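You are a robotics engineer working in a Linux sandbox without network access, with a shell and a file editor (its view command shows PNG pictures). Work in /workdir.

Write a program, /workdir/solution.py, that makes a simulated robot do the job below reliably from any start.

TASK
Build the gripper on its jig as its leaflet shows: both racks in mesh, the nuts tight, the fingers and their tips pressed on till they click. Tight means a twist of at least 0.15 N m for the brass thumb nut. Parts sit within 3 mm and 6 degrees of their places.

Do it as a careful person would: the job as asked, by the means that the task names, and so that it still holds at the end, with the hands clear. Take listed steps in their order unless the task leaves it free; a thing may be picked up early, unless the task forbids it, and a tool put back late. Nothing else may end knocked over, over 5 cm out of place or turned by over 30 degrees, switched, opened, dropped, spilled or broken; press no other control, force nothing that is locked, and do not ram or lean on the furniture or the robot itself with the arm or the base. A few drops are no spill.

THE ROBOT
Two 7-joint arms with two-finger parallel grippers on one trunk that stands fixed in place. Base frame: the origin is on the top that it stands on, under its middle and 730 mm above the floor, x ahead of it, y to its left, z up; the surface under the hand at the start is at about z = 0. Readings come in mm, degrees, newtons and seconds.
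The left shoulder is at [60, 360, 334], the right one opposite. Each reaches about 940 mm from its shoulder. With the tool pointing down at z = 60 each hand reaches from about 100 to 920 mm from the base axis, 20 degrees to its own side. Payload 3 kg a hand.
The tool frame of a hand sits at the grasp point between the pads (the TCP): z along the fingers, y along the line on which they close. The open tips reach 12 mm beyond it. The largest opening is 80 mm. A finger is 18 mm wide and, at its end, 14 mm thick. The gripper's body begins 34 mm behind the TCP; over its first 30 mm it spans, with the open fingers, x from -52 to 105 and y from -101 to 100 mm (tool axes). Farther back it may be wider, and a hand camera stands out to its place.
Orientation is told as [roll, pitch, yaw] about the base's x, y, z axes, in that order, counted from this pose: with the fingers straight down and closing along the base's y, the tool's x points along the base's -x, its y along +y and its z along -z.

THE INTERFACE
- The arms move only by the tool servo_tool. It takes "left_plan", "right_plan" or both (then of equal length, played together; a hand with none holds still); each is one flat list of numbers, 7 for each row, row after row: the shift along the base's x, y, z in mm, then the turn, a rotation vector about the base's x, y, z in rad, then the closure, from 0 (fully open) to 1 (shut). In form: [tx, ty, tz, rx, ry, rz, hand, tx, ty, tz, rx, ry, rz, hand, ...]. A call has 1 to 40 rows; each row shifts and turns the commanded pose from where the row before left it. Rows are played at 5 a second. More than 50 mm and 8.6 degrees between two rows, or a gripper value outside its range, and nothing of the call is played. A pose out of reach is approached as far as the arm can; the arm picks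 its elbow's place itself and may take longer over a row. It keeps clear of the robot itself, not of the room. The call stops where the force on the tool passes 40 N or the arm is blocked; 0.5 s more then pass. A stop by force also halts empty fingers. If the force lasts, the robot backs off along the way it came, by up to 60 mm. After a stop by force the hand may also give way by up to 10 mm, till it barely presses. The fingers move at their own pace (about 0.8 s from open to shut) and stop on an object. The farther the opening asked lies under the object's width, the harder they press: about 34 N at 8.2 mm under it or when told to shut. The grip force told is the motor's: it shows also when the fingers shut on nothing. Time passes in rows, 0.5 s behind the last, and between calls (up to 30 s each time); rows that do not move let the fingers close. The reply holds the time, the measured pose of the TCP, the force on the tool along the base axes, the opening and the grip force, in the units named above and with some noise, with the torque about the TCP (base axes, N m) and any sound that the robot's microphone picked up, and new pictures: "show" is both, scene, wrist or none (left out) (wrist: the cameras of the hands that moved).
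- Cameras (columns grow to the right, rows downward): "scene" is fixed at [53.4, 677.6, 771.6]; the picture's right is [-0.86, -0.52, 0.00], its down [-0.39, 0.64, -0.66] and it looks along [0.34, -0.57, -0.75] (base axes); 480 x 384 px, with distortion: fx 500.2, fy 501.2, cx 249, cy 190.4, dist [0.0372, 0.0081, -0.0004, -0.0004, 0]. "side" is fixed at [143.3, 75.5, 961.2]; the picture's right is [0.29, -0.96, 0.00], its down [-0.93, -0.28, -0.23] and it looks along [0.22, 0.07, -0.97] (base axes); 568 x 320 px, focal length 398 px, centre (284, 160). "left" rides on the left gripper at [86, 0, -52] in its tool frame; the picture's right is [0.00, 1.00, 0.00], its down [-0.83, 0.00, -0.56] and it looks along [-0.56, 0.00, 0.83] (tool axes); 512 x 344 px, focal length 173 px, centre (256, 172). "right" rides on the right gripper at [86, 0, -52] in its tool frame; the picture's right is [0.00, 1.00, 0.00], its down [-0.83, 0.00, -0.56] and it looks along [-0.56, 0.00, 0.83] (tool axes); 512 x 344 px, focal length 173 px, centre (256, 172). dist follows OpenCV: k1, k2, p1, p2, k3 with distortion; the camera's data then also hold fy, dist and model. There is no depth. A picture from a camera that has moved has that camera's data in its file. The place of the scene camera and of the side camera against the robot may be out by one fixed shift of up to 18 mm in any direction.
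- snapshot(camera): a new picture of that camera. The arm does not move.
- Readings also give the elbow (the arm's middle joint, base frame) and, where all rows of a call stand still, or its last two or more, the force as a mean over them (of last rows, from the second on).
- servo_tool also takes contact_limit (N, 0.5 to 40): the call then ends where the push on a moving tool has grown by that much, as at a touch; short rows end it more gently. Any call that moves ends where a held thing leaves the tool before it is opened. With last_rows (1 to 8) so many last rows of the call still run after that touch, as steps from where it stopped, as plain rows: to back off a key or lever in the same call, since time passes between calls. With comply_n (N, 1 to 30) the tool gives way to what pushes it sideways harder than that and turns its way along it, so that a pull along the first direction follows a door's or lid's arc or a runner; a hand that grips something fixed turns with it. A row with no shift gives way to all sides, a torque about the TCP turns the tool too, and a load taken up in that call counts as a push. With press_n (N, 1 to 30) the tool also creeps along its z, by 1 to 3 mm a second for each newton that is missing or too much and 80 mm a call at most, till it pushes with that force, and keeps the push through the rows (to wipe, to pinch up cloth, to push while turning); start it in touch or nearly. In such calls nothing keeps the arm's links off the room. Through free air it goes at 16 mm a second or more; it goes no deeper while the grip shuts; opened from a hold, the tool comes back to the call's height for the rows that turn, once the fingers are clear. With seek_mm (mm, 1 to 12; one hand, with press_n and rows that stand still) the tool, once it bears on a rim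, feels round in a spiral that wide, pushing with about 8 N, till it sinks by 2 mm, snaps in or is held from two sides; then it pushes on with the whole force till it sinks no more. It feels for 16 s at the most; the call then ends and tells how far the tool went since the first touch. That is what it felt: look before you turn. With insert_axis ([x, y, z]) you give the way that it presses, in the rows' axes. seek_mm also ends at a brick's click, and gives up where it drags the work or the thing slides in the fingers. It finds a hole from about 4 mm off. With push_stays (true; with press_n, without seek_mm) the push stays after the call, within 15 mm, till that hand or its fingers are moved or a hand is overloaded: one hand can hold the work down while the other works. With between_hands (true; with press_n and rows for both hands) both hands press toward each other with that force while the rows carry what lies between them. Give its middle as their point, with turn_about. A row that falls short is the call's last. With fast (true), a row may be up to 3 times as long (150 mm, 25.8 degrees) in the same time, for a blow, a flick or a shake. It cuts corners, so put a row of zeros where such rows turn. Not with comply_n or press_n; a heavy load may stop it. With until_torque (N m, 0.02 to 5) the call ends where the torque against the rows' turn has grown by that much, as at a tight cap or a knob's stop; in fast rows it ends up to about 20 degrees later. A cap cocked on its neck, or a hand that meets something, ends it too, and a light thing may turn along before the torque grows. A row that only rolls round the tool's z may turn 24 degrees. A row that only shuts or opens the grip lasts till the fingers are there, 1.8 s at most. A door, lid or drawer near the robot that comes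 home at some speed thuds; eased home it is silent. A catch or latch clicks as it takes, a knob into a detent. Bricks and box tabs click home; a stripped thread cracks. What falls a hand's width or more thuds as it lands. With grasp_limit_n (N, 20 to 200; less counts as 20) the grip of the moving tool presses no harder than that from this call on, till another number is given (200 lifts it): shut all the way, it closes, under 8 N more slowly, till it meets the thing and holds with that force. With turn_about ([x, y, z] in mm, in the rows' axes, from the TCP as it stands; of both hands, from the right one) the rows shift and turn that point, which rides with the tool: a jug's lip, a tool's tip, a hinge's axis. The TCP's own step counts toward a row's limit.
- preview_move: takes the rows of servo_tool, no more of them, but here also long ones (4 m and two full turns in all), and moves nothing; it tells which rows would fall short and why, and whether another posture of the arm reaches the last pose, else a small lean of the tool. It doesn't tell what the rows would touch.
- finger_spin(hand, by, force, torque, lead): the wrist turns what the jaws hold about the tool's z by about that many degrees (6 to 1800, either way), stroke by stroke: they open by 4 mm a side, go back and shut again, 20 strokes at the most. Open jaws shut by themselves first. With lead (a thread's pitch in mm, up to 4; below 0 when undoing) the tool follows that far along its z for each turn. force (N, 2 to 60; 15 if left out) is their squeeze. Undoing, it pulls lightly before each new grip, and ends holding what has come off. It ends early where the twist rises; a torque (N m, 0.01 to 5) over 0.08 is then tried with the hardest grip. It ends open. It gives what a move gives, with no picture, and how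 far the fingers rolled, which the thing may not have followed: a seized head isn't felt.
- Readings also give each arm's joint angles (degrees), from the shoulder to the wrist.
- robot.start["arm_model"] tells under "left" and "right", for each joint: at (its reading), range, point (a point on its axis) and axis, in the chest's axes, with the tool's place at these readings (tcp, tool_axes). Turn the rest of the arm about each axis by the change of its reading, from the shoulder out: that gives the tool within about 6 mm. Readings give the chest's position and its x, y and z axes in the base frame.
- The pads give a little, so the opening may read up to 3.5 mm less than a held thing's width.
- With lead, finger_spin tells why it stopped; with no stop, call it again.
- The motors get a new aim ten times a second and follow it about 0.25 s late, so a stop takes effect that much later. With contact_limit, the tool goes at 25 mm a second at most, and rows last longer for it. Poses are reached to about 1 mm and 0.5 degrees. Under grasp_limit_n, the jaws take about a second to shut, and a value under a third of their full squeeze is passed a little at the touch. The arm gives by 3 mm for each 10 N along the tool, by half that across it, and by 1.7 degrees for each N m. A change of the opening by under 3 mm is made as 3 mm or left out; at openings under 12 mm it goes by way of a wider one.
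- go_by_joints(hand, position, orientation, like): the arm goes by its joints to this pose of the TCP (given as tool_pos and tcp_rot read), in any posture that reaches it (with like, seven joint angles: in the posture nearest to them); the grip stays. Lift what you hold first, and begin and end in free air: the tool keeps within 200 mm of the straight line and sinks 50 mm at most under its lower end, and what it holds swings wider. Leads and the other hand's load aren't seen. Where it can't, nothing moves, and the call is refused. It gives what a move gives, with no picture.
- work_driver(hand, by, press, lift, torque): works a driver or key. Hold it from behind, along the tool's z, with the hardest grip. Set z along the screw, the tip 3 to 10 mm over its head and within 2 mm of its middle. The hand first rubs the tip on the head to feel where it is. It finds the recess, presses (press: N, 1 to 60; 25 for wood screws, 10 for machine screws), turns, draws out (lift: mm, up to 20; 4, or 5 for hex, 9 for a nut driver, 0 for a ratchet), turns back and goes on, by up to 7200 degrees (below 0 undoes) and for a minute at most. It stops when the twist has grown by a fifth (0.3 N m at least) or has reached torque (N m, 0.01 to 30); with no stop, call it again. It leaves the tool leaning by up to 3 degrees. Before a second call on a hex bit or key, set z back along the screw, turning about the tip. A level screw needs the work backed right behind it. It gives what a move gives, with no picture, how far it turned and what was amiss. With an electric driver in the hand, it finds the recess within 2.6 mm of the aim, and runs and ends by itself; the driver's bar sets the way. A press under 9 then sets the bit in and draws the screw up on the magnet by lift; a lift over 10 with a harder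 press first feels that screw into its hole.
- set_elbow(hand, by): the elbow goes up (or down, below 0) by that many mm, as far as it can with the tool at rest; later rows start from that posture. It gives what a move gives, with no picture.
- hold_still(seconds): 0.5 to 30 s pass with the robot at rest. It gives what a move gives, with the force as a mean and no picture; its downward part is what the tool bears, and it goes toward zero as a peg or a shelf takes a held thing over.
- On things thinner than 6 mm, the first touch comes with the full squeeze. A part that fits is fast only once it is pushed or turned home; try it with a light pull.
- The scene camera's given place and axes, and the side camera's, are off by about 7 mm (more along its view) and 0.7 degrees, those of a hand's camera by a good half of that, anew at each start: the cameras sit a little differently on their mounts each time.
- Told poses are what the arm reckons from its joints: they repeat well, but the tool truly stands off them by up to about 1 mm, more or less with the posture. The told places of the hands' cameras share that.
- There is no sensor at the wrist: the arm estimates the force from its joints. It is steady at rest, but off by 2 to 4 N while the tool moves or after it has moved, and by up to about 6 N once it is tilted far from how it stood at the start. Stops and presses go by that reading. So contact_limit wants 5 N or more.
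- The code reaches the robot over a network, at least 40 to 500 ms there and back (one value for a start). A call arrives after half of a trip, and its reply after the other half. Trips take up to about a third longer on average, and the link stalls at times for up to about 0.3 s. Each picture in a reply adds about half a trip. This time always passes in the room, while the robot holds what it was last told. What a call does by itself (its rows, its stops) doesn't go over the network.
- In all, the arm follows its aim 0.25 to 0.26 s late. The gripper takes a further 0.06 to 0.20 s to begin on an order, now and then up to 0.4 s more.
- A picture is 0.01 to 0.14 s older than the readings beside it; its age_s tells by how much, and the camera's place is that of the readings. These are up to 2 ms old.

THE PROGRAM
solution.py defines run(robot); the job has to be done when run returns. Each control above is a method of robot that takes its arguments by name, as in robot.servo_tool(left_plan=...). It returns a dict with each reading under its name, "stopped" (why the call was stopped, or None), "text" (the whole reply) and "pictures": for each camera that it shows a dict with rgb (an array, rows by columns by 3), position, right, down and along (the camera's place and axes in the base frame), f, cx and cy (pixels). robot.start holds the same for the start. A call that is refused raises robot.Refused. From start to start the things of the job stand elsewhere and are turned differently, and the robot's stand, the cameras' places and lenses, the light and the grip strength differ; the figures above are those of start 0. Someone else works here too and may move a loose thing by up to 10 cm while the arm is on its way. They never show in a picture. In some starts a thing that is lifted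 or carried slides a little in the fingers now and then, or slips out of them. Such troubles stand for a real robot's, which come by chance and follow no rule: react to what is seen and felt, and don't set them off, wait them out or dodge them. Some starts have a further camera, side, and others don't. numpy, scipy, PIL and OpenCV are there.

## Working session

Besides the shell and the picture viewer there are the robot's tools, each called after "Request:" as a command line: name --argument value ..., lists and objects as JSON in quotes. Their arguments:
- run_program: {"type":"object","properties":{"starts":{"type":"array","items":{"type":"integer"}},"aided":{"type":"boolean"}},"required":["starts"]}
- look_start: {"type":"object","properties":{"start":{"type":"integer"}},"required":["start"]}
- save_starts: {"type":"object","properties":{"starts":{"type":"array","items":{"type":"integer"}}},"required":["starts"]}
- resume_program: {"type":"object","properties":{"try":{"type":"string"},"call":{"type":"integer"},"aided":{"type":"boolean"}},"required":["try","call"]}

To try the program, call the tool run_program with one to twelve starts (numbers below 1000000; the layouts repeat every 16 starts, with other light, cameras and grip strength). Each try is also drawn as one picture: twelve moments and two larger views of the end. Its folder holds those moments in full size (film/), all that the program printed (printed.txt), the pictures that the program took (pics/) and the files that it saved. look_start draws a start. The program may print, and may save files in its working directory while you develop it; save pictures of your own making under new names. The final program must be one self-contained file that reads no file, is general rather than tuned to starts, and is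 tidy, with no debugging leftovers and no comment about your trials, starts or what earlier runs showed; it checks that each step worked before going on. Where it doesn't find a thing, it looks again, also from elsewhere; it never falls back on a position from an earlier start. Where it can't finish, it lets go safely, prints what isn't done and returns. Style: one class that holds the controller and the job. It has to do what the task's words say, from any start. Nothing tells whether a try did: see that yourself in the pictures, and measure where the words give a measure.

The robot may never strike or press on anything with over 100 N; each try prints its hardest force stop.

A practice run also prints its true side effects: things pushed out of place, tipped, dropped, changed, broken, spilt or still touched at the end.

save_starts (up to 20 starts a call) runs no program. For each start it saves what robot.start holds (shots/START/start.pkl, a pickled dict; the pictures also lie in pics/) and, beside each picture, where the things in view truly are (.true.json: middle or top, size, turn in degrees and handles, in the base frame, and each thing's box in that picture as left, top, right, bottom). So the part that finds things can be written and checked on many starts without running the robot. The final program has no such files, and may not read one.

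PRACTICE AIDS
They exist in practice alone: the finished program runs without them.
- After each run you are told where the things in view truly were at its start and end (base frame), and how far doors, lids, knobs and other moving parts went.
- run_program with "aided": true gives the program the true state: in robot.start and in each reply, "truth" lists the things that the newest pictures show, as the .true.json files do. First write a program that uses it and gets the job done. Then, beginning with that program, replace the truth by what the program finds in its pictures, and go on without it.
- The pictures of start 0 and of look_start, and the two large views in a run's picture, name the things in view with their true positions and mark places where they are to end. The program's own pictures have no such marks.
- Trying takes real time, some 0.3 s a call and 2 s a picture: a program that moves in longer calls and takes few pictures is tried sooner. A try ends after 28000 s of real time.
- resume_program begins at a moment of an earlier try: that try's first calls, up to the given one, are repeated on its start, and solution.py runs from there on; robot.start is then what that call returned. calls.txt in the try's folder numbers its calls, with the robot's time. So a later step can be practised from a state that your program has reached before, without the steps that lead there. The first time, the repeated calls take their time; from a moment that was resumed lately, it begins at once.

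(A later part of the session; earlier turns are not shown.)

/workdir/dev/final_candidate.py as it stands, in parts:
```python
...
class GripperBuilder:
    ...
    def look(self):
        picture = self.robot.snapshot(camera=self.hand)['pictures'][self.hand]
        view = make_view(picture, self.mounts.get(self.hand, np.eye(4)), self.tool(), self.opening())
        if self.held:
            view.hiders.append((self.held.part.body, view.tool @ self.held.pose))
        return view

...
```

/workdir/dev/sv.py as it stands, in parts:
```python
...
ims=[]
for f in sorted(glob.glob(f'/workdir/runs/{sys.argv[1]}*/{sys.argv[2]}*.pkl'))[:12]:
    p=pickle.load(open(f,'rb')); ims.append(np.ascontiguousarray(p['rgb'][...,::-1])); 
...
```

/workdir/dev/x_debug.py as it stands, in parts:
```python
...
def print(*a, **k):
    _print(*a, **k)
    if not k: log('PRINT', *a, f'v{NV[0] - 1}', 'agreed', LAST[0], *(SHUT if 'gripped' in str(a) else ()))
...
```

View /workdir/v/a.png

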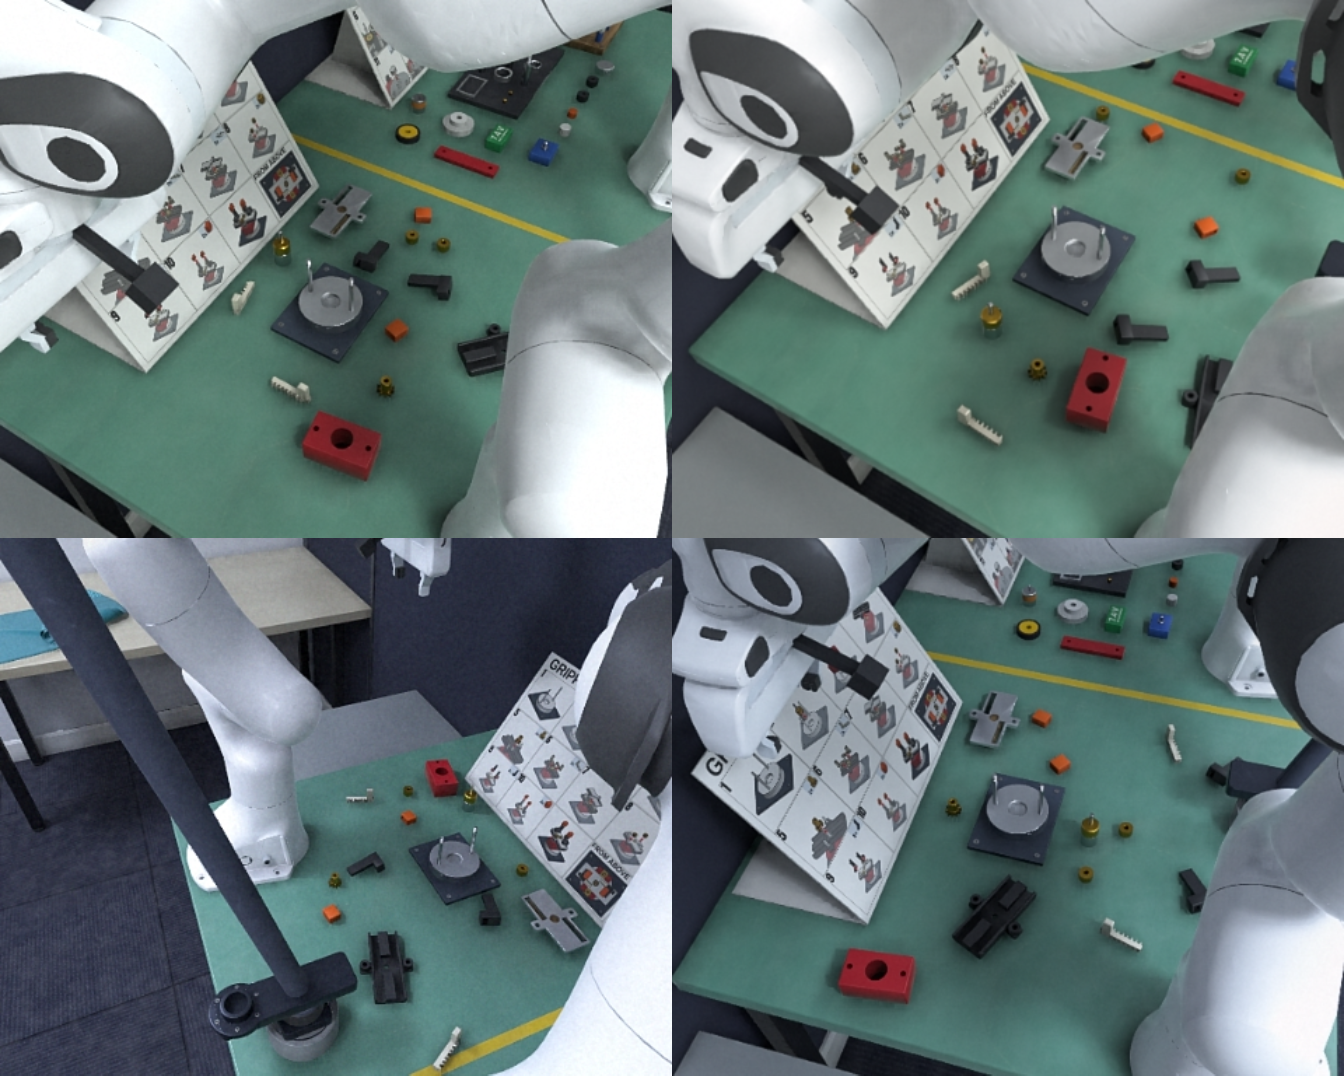

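```bash
cd /workdir; cat > dev/mont.py <<'EOF'
# mont.py RUN call ... : the pictures of those snapshot calls
import sys,glob,cv2,numpy as np
run=glob.glob(f'/workdir/runs/{sys.argv[1]}*')[0]; ims=[]
snaps=[int(l.split()[0]) for l in open(run+'/calls.txt') if 'snapshot' in l]
files=sorted((f for f in glob.glob(run+'/pics/*.png') if '/000_' not in f),key=lambda f:int(f.split('/')[-1].split('_')[0]))
for a in sys.argv[2:]:
    f=files[snaps.index(int(a))]; im=cv2.imread(f); cv2.putText(im,a+' '+f.split('/')[-1],(5,20),0,.7,(255,255,255),2); ims.append(im)
while len(ims)%3: ims.append(0*ims[0])
cv2.imwrite('/workdir/v/a.png',np.vstack([np.hstack(ims[i:i+3]) for i in range(0,len(ims),3)]))
EOF
python dev/mont.py 046_start116 533 552 555 568 577 583 595 602 612 614 615 618
```

```text
(no output)
```

View /workdir/v/a.png

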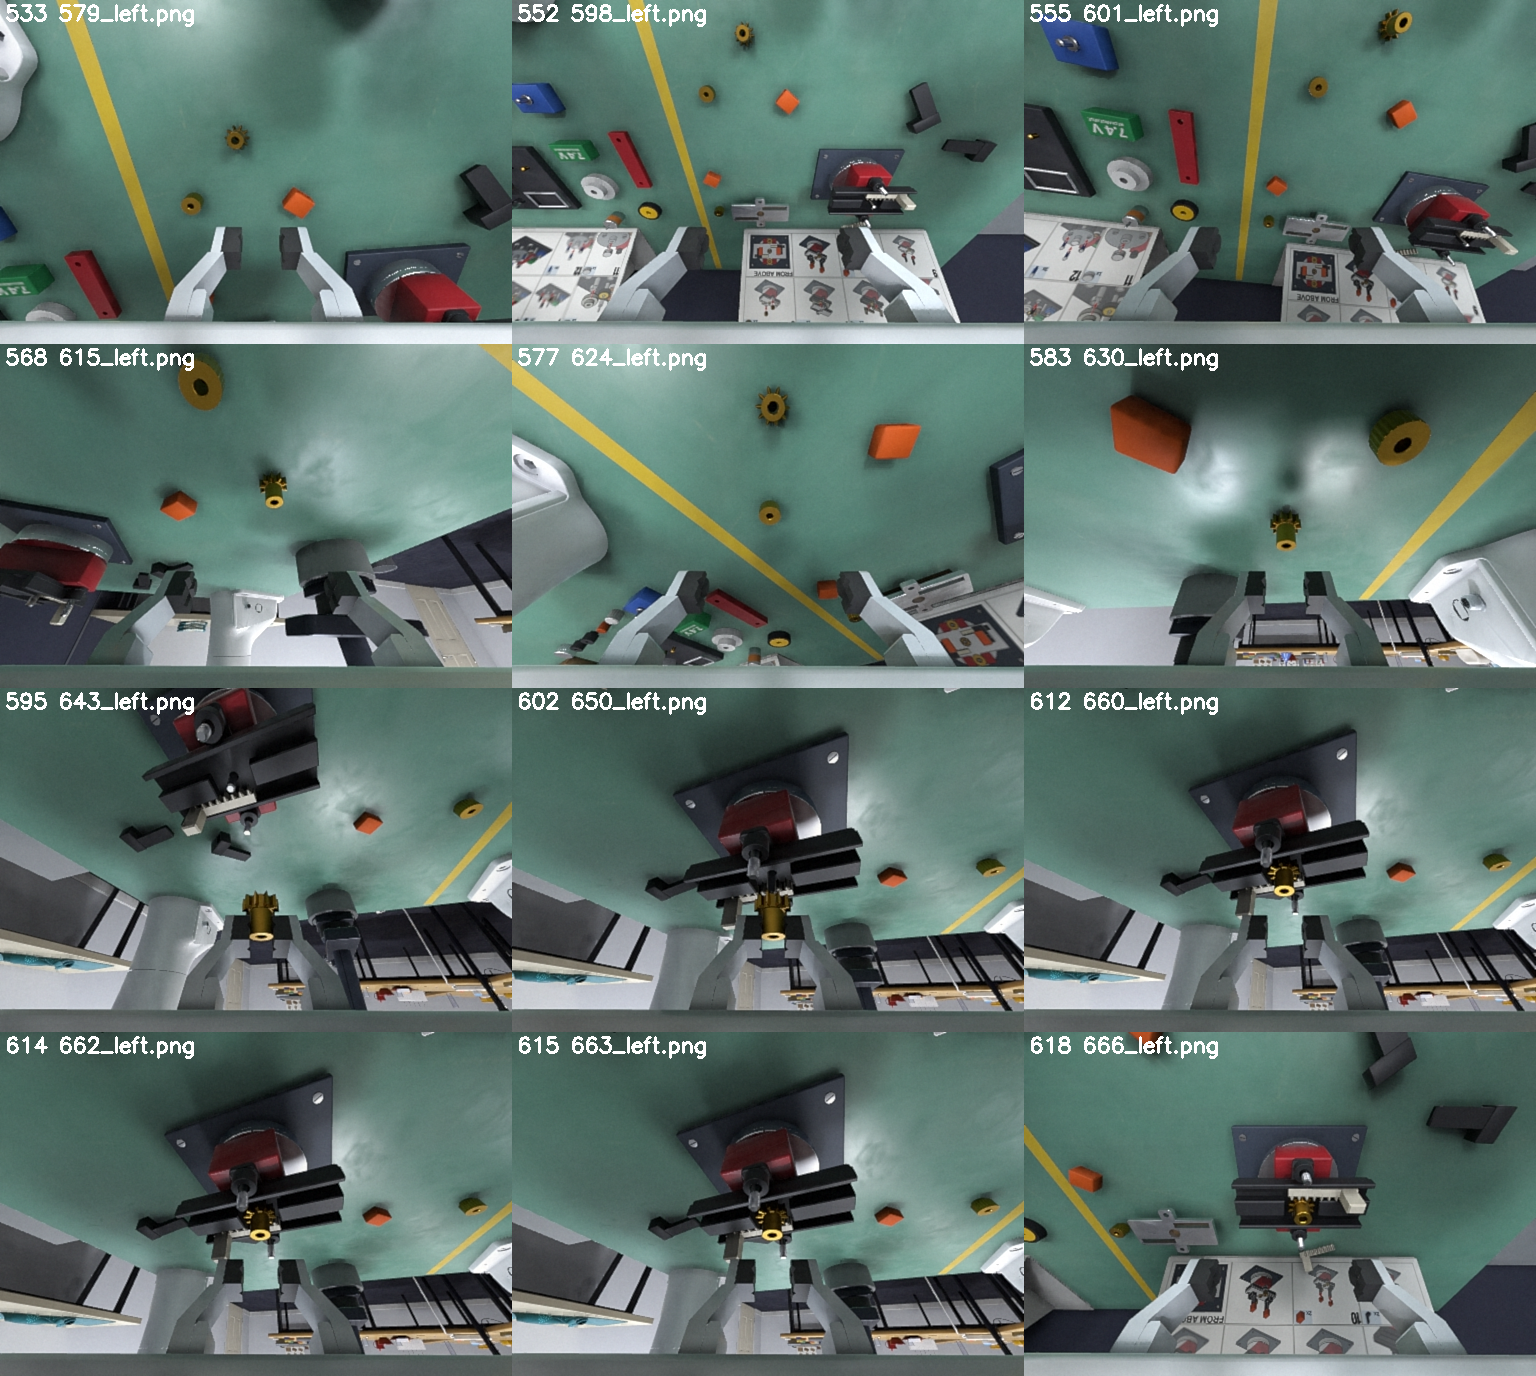

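```bash
cd /workdir; grep snapshot runs/046_start116/calls.txt | awk '$1>170 && $1<420 {printf "%s@%s ", $1,$2}'
```

```text
183@346.1 186@349.3 225@360.9 228@365.0 238@371.4 241@375.0 247@382.6 250@387.2 263@405.7 266@409.6 270@413.9 280@428.5 284@437.1 287@448.3 290@451.4 298@464.4 301@468.1 305@472.4 315@486.2 319@491.9 322@497.3 330@510.0 333@514.2 337@518.7 347@533.2 349@533.8 350@534.2 353@541.2 356@544.1 364@557.0 367@560.5 371@565.0 379@577.4 381@578.0 385@587.7 388@592.9 391@599.8 396@611.9 399@616.6 402@622.5 405@631.1 408@637.0 411@641.4 414@649.2 417@655.7 
```

```bash
cd /workdir; python dev/mont.py 046_start116 315 333 337 347 350 353 364 367 371 379 381 385; sed -n 371,381p runs/046_start116/calls.txt | tr '\n' ';'
```

```text
371 565.0 s snapshot;372 566.6 s servo_tool;373 567.9 s servo_tool;374 570.2 s servo_tool;375 572.5 s servo_tool;376 574.3 s servo_tool;377 575.6 s servo_tool;378 577.2 s servo_tool;379 577.4 s snapshot;380 577.9 s preview_move;381 578.0 s snapshot;
```

View /workdir/v/a.png

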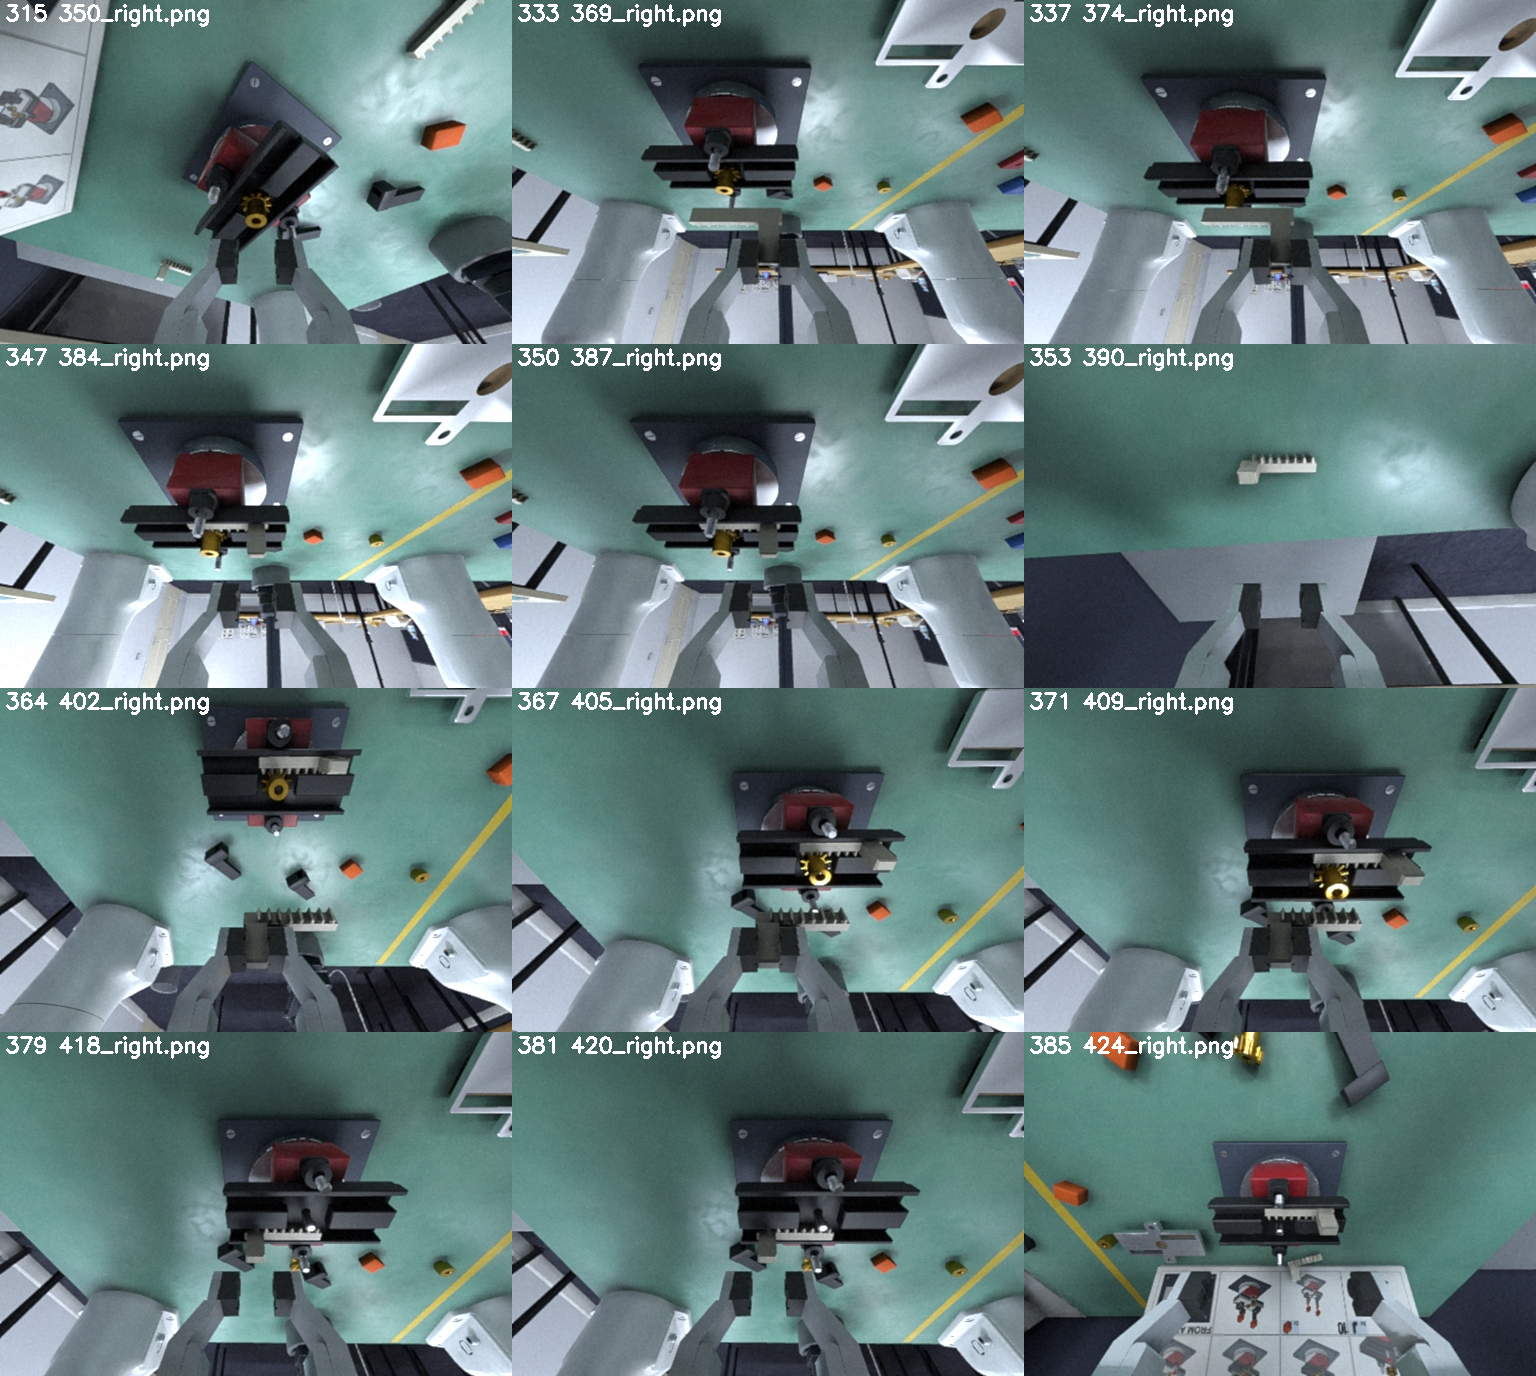

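```bash
cd /workdir; cat > solution.py <<'EOF'
def run(robot):
    r = robot.start
    print(r['right_tool_pos'], r['right_tcp_rot'], r['right_ft_force'], r['right_gripper_width'], r['stopped'], [l for l in r['text'].split('\n') if not l.startswith(('left', 'right', 'chest', 'truth', 'clock'))][:4])
    r = robot.snapshot(camera='right')
    for t in r['truth']:
        if any(k in t['name'] for k in ('rack', 'pinion', 'motor')): print(t['name'], t['centre'], t.get('yaw'), t.get('tilt'))
EOF
```

```text
(no output)
```

Request:
resume_program --try "046_start116" --call 374 --aided true

```text
start 116: the program ran to its end; ended at 570 s after 1 calls; force stops 0; side effects: gr rack0 is still touched; picture: runs/047_start116/film.png
truly, at the start (base frame, mm): gear motor middle [385.0, 220.0, 32.0], turned 108.0 degrees; motor housing middle [236.0, 236.0, 18.0], turned -170.0 degrees; rack guide middle [109.0, 181.0, 7.0], turned -76.0 degrees; brass pinion middle [309.0, 244.0, 12.0], turned 149.0 degrees; slotted cover middle [432.0, -95.0, 15.0], turned -90.0 degrees; toothed rack middle [331.0, 337.0, 16.0], turned 176.0 degrees; toothed rack middle [442.0, 178.0, 16.0], turned 70.0 degrees; brass thumb nut middle [206.0, -162.0, 8.0], turned 157.0 degrees; gripper finger middle [226.0, 133.0, 6.0], turned -145.0 degrees; rubber fingertip middle [352.0, -182.0, 8.0], turned -32.0 degrees; brass thumb nut middle [434.0, -182.0, 8.0], turned 24.0 degrees; gripper finger middle [181.0, 11.0, 6.0], turned -139.0 degrees; rubber fingertip middle [217.0, -53.0, 8.0], turned 142.0 degrees; gripper leaflet middle [596.0, 75.0, 133.0], turned -90.0 degrees
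truly, at the end (base frame, mm): gear motor middle [347.0, 75.0, 52.0], turned 105.0 degrees; motor housing middle [348.0, 75.0, 44.0], turned -90.0 degrees; rack guide middle [347.0, 75.0, 68.0], turned -90.0 degrees; brass pinion middle [347.0, 76.0, 77.0], turned -125.0 degrees; slotted cover middle [432.0, -95.0, 15.0], turned -90.0 degrees; toothed rack middle [333.0, 91.0, 101.0], turned -90.0 degrees; toothed rack middle [361.0, 61.0, 81.0], turned 91.0 degrees; brass thumb nut middle [206.0, -162.0, 8.0], turned 157.0 degrees; gripper finger middle [226.0, 133.0, 6.0], turned -145.0 degrees; rubber fingertip middle [352.0, -182.0, 8.0], turned -32.0 degrees; brass thumb nut middle [434.0, -182.0, 8.0], turned 24.0 degrees; gripper finger middle [181.0, 11.0, 6.0], turned -139.0 degrees; rubber fingertip middle [217.0, -53.0, 8.0], turned 142.0 degrees; gripper leaflet middle [596.0, 75.0, 133.0], turned -90.0 degrees; motor bridge middle [317.0, -315.0, 5.0], turned -90.0 degrees
truly, parts that move: top grey drawer unit drawer slides from 0 (shut) to 455 (open) mm: 0 at the start, 0 to 0 on the way, 0 at the end
[331.6, 111.2, 110.2] [-0.1, 0.9, -179.8] [-0.2, 0.9, -0.5] 11.6 None []
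gear motor [347.0, 75.0, 52.0] 105.0 0
motor housing [348.0, 75.0, 44.0] -90.0 0
rack guide [347.0, 75.0, 68.0] -90.0 0
brass pinion [347.0, 76.0, 77.0] -125.0 0
toothed rack [333.0, 91.0, 101.0] -90.0 1
toothed rack [361.0, 61.0, 81.0] 91.0 0
motor bridge [317.0, -315.0, 5.0] -90.0 0
```

Request:
resume_program --try "046_start116" --call 375 --aided true

```text
start 116: the program ran to its end; ended at 573 s after 1 calls; force stops 0; side effects: gr rack0 is still touched; picture: runs/048_start116/film.png
truly, at the start (base frame, mm): gear motor middle [385.0, 220.0, 32.0], turned 108.0 degrees; motor housing middle [236.0, 236.0, 18.0], turned -170.0 degrees; rack guide middle [109.0, 181.0, 7.0], turned -76.0 degrees; brass pinion middle [309.0, 244.0, 12.0], turned 149.0 degrees; slotted cover middle [432.0, -95.0, 15.0], turned -90.0 degrees; toothed rack middle [331.0, 337.0, 16.0], turned 176.0 degrees; toothed rack middle [442.0, 178.0, 16.0], turned 70.0 degrees; brass thumb nut middle [206.0, -162.0, 8.0], turned 157.0 degrees; gripper finger middle [226.0, 133.0, 6.0], turned -145.0 degrees; rubber fingertip middle [352.0, -182.0, 8.0], turned -32.0 degrees; brass thumb nut middle [434.0, -182.0, 8.0], turned 24.0 degrees; gripper finger middle [181.0, 11.0, 6.0], turned -139.0 degrees; rubber fingertip middle [217.0, -53.0, 8.0], turned 142.0 degrees; gripper leaflet middle [596.0, 75.0, 133.0], turned -90.0 degrees
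truly, at the end (base frame, mm): motor housing middle [348.0, 75.0, 44.0], turned -90.0 degrees; rack guide middle [347.0, 75.0, 68.0], turned -90.0 degrees; brass pinion middle [347.0, 76.0, 77.0], turned -125.0 degrees; slotted cover middle [432.0, -95.0, 15.0], turned -90.0 degrees; toothed rack middle [333.0, 91.0, 83.0], turned -90.0 degrees; toothed rack middle [361.0, 61.0, 81.0], turned 91.0 degrees; brass thumb nut middle [206.0, -162.0, 8.0], turned 157.0 degrees; gripper finger middle [226.0, 133.0, 6.0], turned -145.0 degrees; rubber fingertip middle [352.0, -182.0, 8.0], turned -32.0 degrees; brass thumb nut middle [434.0, -182.0, 8.0], turned 24.0 degrees; gripper finger middle [181.0, 11.0, 6.0], turned -139.0 degrees; rubber fingertip middle [217.0, -53.0, 8.0], turned 142.0 degrees; gripper leaflet middle [596.0, 75.0, 133.0], turned -90.0 degrees; motor bridge middle [317.0, -315.0, 5.0], turned -90.0 degrees
[331.3, 110.5, 91.8] [-0.1, 0.9, -179.8] [1.1, 0.7, 0.1] 11.6 None []
motor housing [348.0, 75.0, 44.0] -90.0 0
rack guide [347.0, 75.0, 68.0] -90.0 0
brass pinion [347.0, 76.0, 77.0] -125.0 0
toothed rack [333.0, 91.0, 83.0] -90.0 1
toothed rack [361.0, 61.0, 81.0] 91.0 0
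motor bridge [317.0, -315.0, 5.0] -90.0 0
```

```bash
cd /workdir; cat solution.py | head -3
```

```text
def run(robot):
    r = robot.start
    print(r['right_tool_pos'], r['right_tcp_rot'], r['right_ft_force'], r['right_gripper_width'], r['stopped'], [l for l in r['text'].split('\n') if not l.startswith(('left', 'right', 'chest', 'truth', 'clock'))][:4])
```

Request:
resume_program --try "046_start116" --call 376 --aided true

```text
start 116: the program ran to its end; ended at 575 s after 1 calls; force stops 0; side effects: gr rack0 is still touched; picture: runs/049_start116/film.png
truly, at the start (base frame, mm): gear motor middle [385.0, 220.0, 32.0], turned 108.0 degrees; motor housing middle [236.0, 236.0, 18.0], turned -170.0 degrees; rack guide middle [109.0, 181.0, 7.0], turned -76.0 degrees; brass pinion middle [309.0, 244.0, 12.0], turned 149.0 degrees; slotted cover middle [432.0, -95.0, 15.0], turned -90.0 degrees; toothed rack middle [331.0, 337.0, 16.0], turned 176.0 degrees; toothed rack middle [442.0, 178.0, 16.0], turned 70.0 degrees; brass thumb nut middle [206.0, -162.0, 8.0], turned 157.0 degrees; gripper finger middle [226.0, 133.0, 6.0], turned -145.0 degrees; rubber fingertip middle [352.0, -182.0, 8.0], turned -32.0 degrees; brass thumb nut middle [434.0, -182.0, 8.0], turned 24.0 degrees; gripper finger middle [181.0, 11.0, 6.0], turned -139.0 degrees; rubber fingertip middle [217.0, -53.0, 8.0], turned 142.0 degrees; gripper leaflet middle [596.0, 75.0, 133.0], turned -90.0 degrees
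truly, at the end (base frame, mm): gear motor middle [347.0, 75.0, 52.0], turned 104.0 degrees; motor housing middle [347.0, 75.0, 44.0], turned -90.0 degrees; rack guide middle [347.0, 74.0, 68.0], turned -90.0 degrees; brass pinion middle [294.0, 34.0, 28.0], turned 143.0 degrees; slotted cover middle [432.0, -95.0, 15.0], turned -90.0 degrees; toothed rack middle [333.0, 91.0, 81.0], turned -90.0 degrees; brass thumb nut middle [206.0, -162.0, 8.0], turned 157.0 degrees; gripper finger middle [226.0, 133.0, 6.0], turned -145.0 degrees; rubber fingertip middle [352.0, -182.0, 8.0], turned -32.0 degrees; brass thumb nut middle [434.0, -182.0, 8.0], turned 24.0 degrees; gripper finger middle [181.0, 11.0, 6.0], turned -139.0 degrees; rubber fingertip middle [217.0, -53.0, 8.0], turned 142.0 degrees; gripper leaflet middle [596.0, 75.0, 133.0], turned -90.0 degrees; motor bridge middle [317.0, -315.0, 5.0], turned -90.0 degrees
[331.8, 111.7, 90.5] [0.0, 0.9, -179.8] [0.0, 0.2, 3.6] 11.9 stopped in row 6 (right hand): the force on the tool changed by as much as was asked; the commanded pose now lies on the row's line, as far along as the tool got ["stopped in row 6 (right hand): the force on the tool changed by as much as was asked; the commanded pose now lies on the row's line, as far along as the tool got"]
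gear motor [347.0, 75.0, 52.0] 104.0 0
motor housing [347.0, 75.0, 44.0] -90.0 0
rack guide [347.0, 74.0, 68.0] -90.0 0
brass pinion [322.0, 44.0, 83.0] 78.0 117
toothed rack [333.0, 92.0, 81.0] -90.0 1
motor bridge [317.0, -315.0, 5.0] -90.0 0
```

```bash
cd /workdir; cat > solution.py <<'EOF'
import numpy as np
def state(robot):
    r = robot.snapshot(camera='right')
    return [(t['name'][-6:], t['centre'], t.get('yaw'), t.get('tilt')) for t in r['truth'] if any(k in t['name'] for k in ('rack', 'pinion'))]
def run(robot):
    r = robot.start; home = np.array(r['right_tool_pos']); c = 1.0
    rng = np.random.default_rng(1)
    for i in range(16):
        r = robot.servo_tool(right_plan=[0, 0, -1.1, 0, 0, 0, c] * 6, contact_limit=6)
        s = state(robot)
        print(i, r['right_tool_pos'], r['right_ft_force'], str(r['stopped'])[:18], s)
        p = [x for x in s if x[0] == 'pinion']
        if not p or abs(p[0][1][0] - 347) > 4: break
        d = home + [*rng.normal(0, 0.3, 2), 0.5] - r['right_tool_pos']
        robot.servo_tool(right_plan=[*map(float, d), 0, 0, 0, c] + [0, 0, 0, 0, 0, 0, c] * 2)
EOF
```

```text
(no output)
```

Request:
resume_program --try "046_start116" --call 375 --aided true

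```text
start 116: the program ran to its end; ended at 624 s after 48 calls; force stops 0; side effects: gr rack0 is still touched; picture: runs/050_start116/film.png
truly, at the start (base frame, mm): gear motor middle [385.0, 220.0, 32.0], turned 108.0 degrees; motor housing middle [236.0, 236.0, 18.0], turned -170.0 degrees; rack guide middle [109.0, 181.0, 7.0], turned -76.0 degrees; brass pinion middle [309.0, 244.0, 12.0], turned 149.0 degrees; slotted cover middle [432.0, -95.0, 15.0], turned -90.0 degrees; toothed rack middle [331.0, 337.0, 16.0], turned 176.0 degrees; toothed rack middle [442.0, 178.0, 16.0], turned 70.0 degrees; brass thumb nut middle [206.0, -162.0, 8.0], turned 157.0 degrees; gripper finger middle [226.0, 133.0, 6.0], turned -145.0 degrees; rubber fingertip middle [352.0, -182.0, 8.0], turned -32.0 degrees; brass thumb nut middle [434.0, -182.0, 8.0], turned 24.0 degrees; gripper finger middle [181.0, 11.0, 6.0], turned -139.0 degrees; rubber fingertip middle [217.0, -53.0, 8.0], turned 142.0 degrees; gripper leaflet middle [596.0, 75.0, 133.0], turned -90.0 degrees
truly, at the end (base frame, mm): motor housing middle [347.0, 75.0, 44.0], turned -90.0 degrees; rack guide middle [347.0, 75.0, 68.0], turned -91.0 degrees; brass pinion middle [347.0, 74.0, 77.0], turned -129.0 degrees; slotted cover middle [432.0, -95.0, 15.0], turned -90.0 degrees; toothed rack middle [333.0, 90.0, 83.0], turned -90.0 degrees; toothed rack middle [360.0, 58.0, 81.0], turned 88.0 degrees; brass thumb nut middle [206.0, -162.0, 8.0], turned 157.0 degrees; gripper finger middle [226.0, 133.0, 6.0], turned -145.0 degrees; rubber fingertip middle [352.0, -182.0, 8.0], turned -32.0 degrees; brass thumb nut middle [434.0, -182.0, 8.0], turned 24.0 degrees; gripper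 finger middle [181.0, 11.0, 6.0], turned -139.0 degrees; rubber fingertip middle [217.0, -53.0, 8.0], turned 142.0 degrees; gripper leaflet middle [596.0, 75.0, 133.0], turned -90.0 degrees; motor bridge middle [317.0, -315.0, 5.0], turned -90.0 degrees
' guide', [347.0, 76.0, 68.0], -90.0, 0), ('pinion', [347.0, 76.0, 77.0], -125.0, 0), ('d rack', [333.0, 91.0, 81.0], -90.0, 1), ('d rack', [360.0, 61.0, 81.0], 91.0, 0)]
6 [330.7, 110.8, 90.1] [-0.1, 0.5, 1.3] stopped in row 5 ( [(' guide', [347.0, 76.0, 68.0], -90.0, 0), ('pinion', [347.0, 76.0, 77.0], -125.0, 0), ('d rack', [333.0, 91.0, 81.0], -90.0, 1), ('d rack', [360.0, 61.0, 81.0], 91.0, 0)]
7 [331.9, 110.9, 89.8] [-0.2, 1.1, 1.7] stopped in row 5 ( [(' guide', [347.0, 76.0, 68.0], -90.0, 0), ('pinion', [347.0, 76.0, 77.0], -125.0, 0), ('d rack', [334.0, 91.0, 81.0], -90.0, 1), ('d rack', [361.0, 61.0, 81.0], 90.0, 0)]
8 [330.7, 110.2, 89.9] [-1.1, 1.4, 1.0] stopped in row 5 ( [(' guide', [347.0, 75.0, 68.0], -90.0, 0), ('pinion', [347.0, 76.0, 77.0], -125.0, 0), ('d rack', [333.0, 91.0, 81.0], -90.0, 1), ('d rack', [360.0, 61.0, 81.0], 91.0, 0)]
9 [331.4, 110.4, 89.8] [-1.8, 1.1, 1.9] stopped in row 4 ( [(' guide', [347.0, 76.0, 68.0], -90.0, 0), ('pinion', [347.0, 75.0, 77.0], -124.0, 0), ('d rack', [333.0, 91.0, 81.0], -90.0, 1), ('d rack', [360.0, 61.0, 81.0], 90.0, 0)]
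10 [331.6, 110.8, 89.8] [-1.3, 0.8, 2.2] stopped in row 5 ( [(' guide', [347.0, 76.0, 68.0], -90.0, 0), ('pinion', [347.0, 75.0, 77.0], -124.0, 0), ('d rack', [333.0, 91.0, 81.0], -90.0, 1), ('d rack', [360.0, 61.0, 81.0], 90.0, 0)]
11 [330.9, 110.2, 90.1] [-0.6, 1.3, 1.3] stopped in row 5 ( [(' guide', [346.0, 75.0, 68.0], -90.0, 0), ('pinion', [347.0, 75.0, 77.0], -124.0, 0), ('d rack', [333.0, 91.0, 81.0], -90.0, 1), ('d rack', [360.0, 61.0, 81.0], 91.0, 0)]
12 [331.7, 111.1, 89.9] [-1.2, 0.5, 1.4] stopped in row 5 ( [(' guide', [346.0, 75.0, 68.0], -91.0, 0), ('pinion', [347.0, 75.0, 77.0], -131.0, 0), ('d rack', [333.0, 91.0, 81.0], -91.0, 0), ('d rack', [360.0, 58.0, 81.0], 88.0, 0)]
13 [330.7, 109.4, 90.1] [-0.5, -0.3, 0.7] stopped in row 6 ( [(' guide', [346.0, 75.0, 68.0], -91.0, 0), ('pinion', [347.0, 74.0, 77.0], -129.0, 0), ('d rack', [332.0, 90.0, 81.0], -91.0, 0), ('d rack', [360.0, 58.0, 81.0], 88.0, 0)]
14 [331.1, 110.6, 89.9] [-0.5, -1.2, 0.9] stopped in row 6 ( [(' guide', [346.0, 75.0, 68.0], -90.0, 0), ('pinion', [347.0, 74.0, 77.0], -129.0, 0), ('d rack', [332.0, 91.0, 81.0], -91.0, 0), ('d rack', [360.0, 58.0, 81.0], 88.0, 0)]
15 [331.1, 110.7, 90.0] [-0.5, -1.1, 0.2] stopped in row 5 ( [(' guide', [346.0, 75.0, 68.0], -90.0, 0), ('pinion', [347.0, 74.0, 77.0], -129.0, 0), ('d rack', [333.0, 91.0, 81.0], -90.0, 0), ('d rack', [360.0, 58.0, 81.0], 88.0, 0)]
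```

```bash
cd /workdir/runs; ls -d 0[34]*_start* | wc -l; for f in $(grep -l -E "PRINT.*(pinion|rack) doesn't sit" 0*/log.txt); do echo "== $f"; grep -n -B9 -m1 -E "PRINT.*(pinion|rack) doesn't sit" $f | cut -c1-170; done 2>/dev/null | tail -120
```

```text
80
== 015_start34/log.txt
58-find_again missing [] v59 #275
59-  refit rack v61 [ 0.5  0.4  0.6 -0.   0.  -0.4] 0.79 est-true [-0.6  0.5  1. ] yaw 165.9/166.0 tilt 0.0/0
60-  take True 0 lean 7.0 w 8.0 spot [] #290
61-  assembly [ 0.1  0.4  0.6  0.5 -0.   0.1] seat [-0.  -0.  -0.  -0.1 -0.  -0. ] 0.8
62-  held v64 [ 0.5  0.4  0.2 -0.1  0.1  0.2] 0.6 est-true [ 0.3  0.3 -2.6] yaw 89.4/90.0 tilt 1.0/10
63-  assembly [ 0.1  0.3  0.6  0.4 -0.1  0.1] seat [-0.  -0.1  0.  -0.   0.  -0. ] 0.76
64-    sink (6.5, 1.2) False at [ 1.   0.5  2.2 -0.2  0.7 -0.3]
65-    sink (3, 2.5) False at [ 1.   0.5  2.4 -0.2  0.7 -0.3]
66-    sink (-3, 1.2) True at [ 0.4  0.4  0.2 -0.2  0.7 -0.3]
67:PRINT Trying again: the rack doesn't sit in its place. v68 agreed 0.42
== 021_start49/log.txt
56-  held v55 [ 0.   0.1  0.  -0.   0.   0. ] 0.43 0.2 est-true [-1.1  0.3 -0.8] yaw 18.2/-125.0 tilt 0.4/0
57-  assembly [-0.  -0.3 -0.2  0.2 -0.2  0.1] seat [ 0.   0.3 -0.  -0.   0.  -0. ] 0.25
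58-    sink (14.5, 1.2) False at [ 0.1 -0.6 14.   0.1  0.   0. ]
59-    sink (3, 2.5) False at [ 0.3 -0.3  3.2  0.2 -0.1  0. ]
60-    sink (-3.5, 1.2) True at [ 0.1 -0.2  1.   0.1  0.   0. ]
61-  assembly [ 0.2 -0.1 -0.1  0.2 -0.3  0.1] seat [-0.1 -0.  -0.   0.  -0.  -0. ] 0.18
62-  assembly [ 0.1 -0.2 -0.3  0.2 -0.1  0.1] seat [-0.2  0.  -0.  -0.  -0.  -0. ] 0.26
63-  assembly [ 0.1 -0.2 -0.3  0.1 -0.2  0.1] seat [-0.1 -0.  -0.   0.  -0.  -0. ] 0.14
64-  assembly [ 0.2 -0.3 -0.3  0.2 -0.2  0.1] seat [ 0.  0. -0.  0. -0.  0.] 0.0
65:PRINT Trying again: the pinion doesn't sit in its place. v59 agreed 0.5
== 035_start58/log.txt
1-  assembly [ 0.  -0.2  0.1  0.  -0.1  0.1] seat [-0.2 -0.1 -0.   0.  -0.   0. ] 0.25
2-  assembly [ 0.  -0.  -0.2  0.  -0.1  0.1] seat [-0.1 -0.2 -0.   0.  -0.   0. ] 0.4
3-  assembly [-0.2 -0.1 -0.4 -0.   0.1  0.1] seat [-0.  -0.1 -0.   0.  -0.   0. ] 0.45
4-  assembly [-0.2 -0.1 -0.4  0.   0.   0.1] seat [-0.  -0.1  0.   0.  -0.   0. ] 0.5
5-  lose pinion [395. 126.  65.] from jig [-0.  0.]
6-  confirm False v3 False 0.32 
7:PRINT Trying again: the pinion doesn't sit in its place. v3 agreed 0.32
```

```bash
cd /workdir/dev; cat x_resume.py; cat y2.py; cat s8.py; sed -n 1,30p lab.py; python mont.py 046_start116 621 624 629 633 636 639 642 645 648 651 654 681
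```

```text
import zlib, base64
def run(robot):
    S = pickle.loads(zlib.decompress(base64.b64decode(BLOB)))
    B = G(SimpleNamespace(start=S['start'])); spy = Spy(robot); spy.B = B; B.robot = spy
    B.reading = robot.hold_still(seconds=0.5); B.hand = S['hand']; B.aim = B.tool(); B.closure = 1 - B.opening() / 80
    B.ground, B.mat, B.mounts = S['ground'], S['mat'], S['mounts']
    B.fixtures = [(LEAFLET if tall else BLOCK, p) for tall, p in S['fixtures']]
    names = iter(step[0] for step in B.steps)
    for k, p, built in S['things']:
        if k == 'jig': B.built['jig'] = SimpleNamespace(body=JIG, pose=p); B.jig_as_seen = {h: p for h in SIDES}; continue
        part = next(x for x in B.loose if x.kind.name == k and x.pose is None); part.pose = p
        if built: B.built[next(names)] = B.loose.pop([x is part for x in B.loose].index(True))
    if S['done']:
        part = max(B.loose, key=lambda x: x.pose[2, 3] if x.pose is not None else -1); B.built[next(names)] = B.loose.pop([x is part for x in B.loose].index(True))
    if S['held']:
        part = next(x for x in B.loose if x.kind.name == S['held'][0] and x.pose is None); B.closure = 1.0
        B.held = SimpleNamespace(part=part, pose=S['held'][1], width=S['opening'] + 0.7, opening=S['opening'], source=np.eye(4), down=EZ, rough=False)
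    try: experiment(B)
    except Exception: log(traceback.format_exc()); print(traceback.format_exc()[-500:])
def experiment(B):
    g = shift(509.2, -83.6, 96.5); z = unit([-0.12, -0.32, -0.94]); x = unit([0.32, 0.88, -0.34]); y = unit(np.cross(z, x)); g[:3, :3] = np.array([np.cross(y, z), y, z]).T
    log('at', B.tool()[:3, 3], B.reading['left_joint angles'], [p[:3, 3] for b, p in B.fixtures])
    c = next(B.routes(g, B.riders(80)))
    for i, p in enumerate([p for a, b in zip([B.aim] + c, c) for p in line(a, b, 20, 6)]):
        B.play([p], 2)
        r = B.robot.snapshot(camera='scene')
        cv2.imwrite(f'step_{i:02d}.png', np.asarray(r['pictures']['scene']['rgb'])[..., ::-1])
        log(i, p[:3, 3], B.tool()[:3, 3], B.reading['left_joint angles'], B.reading['left_ft_force'], B.reading['left_elbow'], [(t['centre'], t['yaw']) for t in r['truth'] if 'leaflet' in t['name']])
# s8.py RUN VIEW : builder state at a view, offline (helper)
from s6 import *
def full_state(run,n):
    v=load(run,n); state(v)
    p=pickle.load(open(glob.glob(f'/workdir/runs/{run}*/view_{n:03d}.pkl')[0],'rb'))
    B.hand=p['hand']; B.aim=v.tool; B.ground[:]=0
    j=postures(B.arms[B.hand],v.tool[None])[0][0]
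    B.reading=dict(B.reading); B.reading[B.hand+'_joint angles']=np.degrees(j); B.reading[B.hand+'_gripper_width']=p['opening']
    return v
def show(p): return f"{p[:3,3]} z{p[:3,2].round(2).tolist()} x{p[:3,0].round(2).tolist()}"
if __name__=='__main__':
    v=full_state('038_start72',131); relief=make_relief(B.heights())
    middle=apply(B.built['jig'].pose,(0,0,100)); print(B.hand)
    for t in B.vantages(B.hand,relief,middle,180,45,150)[:2]:
        print('vantage',show(t))
        for c in B.routes(t,B.riders(80)):
            for p in c: print('   ',show(p),clearance(relief.bare,p[None],hand_points(80)))
            break
import sys,glob,pickle,time,os; sys.path.insert(0,'/workdir/dev')
from mont import grid
for _f in ('a_geom.py','b_parts.py','c_vision.py','c_search.py','d_arm.py','d_kinds.py'): exec(open('/workdir/dev/'+_f).read())
np.set_printoptions(precision=2,suppress=True,linewidth=200)
def LV(pat,mount=np.eye(4)):
    out=[]
    for f in sorted(glob.glob(f'/workdir/runs/{pat}*.pkl')):
        p=pickle.load(open(f,'rb')); v=make_view(p,mount,p['tool'],p['opening']); v.name=f; v.truth=p.get('truth'); out.append(v)
    return out
BOD={'gear motor':(MOTOR,(0,0,31.5)),'motor housing':(HOUSING,(0,0,17.5)),'rack guide':(GUIDE,(0,0,7)),'brass pinion':(PINION,(0,0,12)),'slotted cover':(COVER,(0,0,3)),'toothed rack':(RACK,(0,0,16)),'brass thumb nut':(NUT,(0,0,8)),'gripper finger':(FINGER,(0,-8.8,31)),'rubber fingertip':(TIP,(0,0,11))}
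def tpose(t):
    b,c=BOD[t['name']]; R=turn(EZ,t['yaw'])
    if t['name']=='brass pinion': R=R@turn(EZ,18)
    return pose(t['centre'])@R@turn(EY,t['tilt'])@shift(*-np.array(c))
def truths(vs):
    T={}
    for v in vs:
        for t in v.truth or []:
            if t['name'] in BOD: T[(t['name'],round(t['centre'][0]/9),round(t['centre'][1]/9))]=t
    return list(T.values())
def overlay(v,items,c,half,out=400,gam=.6):
    u=project(v,np.array(c,float)); z=apply(inverse(v.camera),c)[2]; s=out/2/(half*v.f/z)
    im=cv2.warpAffine(np.ascontiguousarray(v.rgb[...,::-1]),np.array([[s,0,out/2-s*u[0]],[0,s,out/2-s*u[1]]]),(out,out),flags=cv2.INTER_CUBIC); im=(255*(im/255.)**gam).astype(np.uint8)
    for i,(b,p) in enumerate(items):
        for q in (visible_edges(b,p,v,items)[1]-u)*s+out/2: cv2.circle(im,(int(q[0]*16),int(q[1]*16)),12,[(255,0,255),(0,255,255),(255,255,0)][i%3],-1,cv2.LINE_AA,4)
    return im
SURV=sorted(os.path.basename(d) for d in glob.glob('/workdir/runs/01[123]_*'))
```

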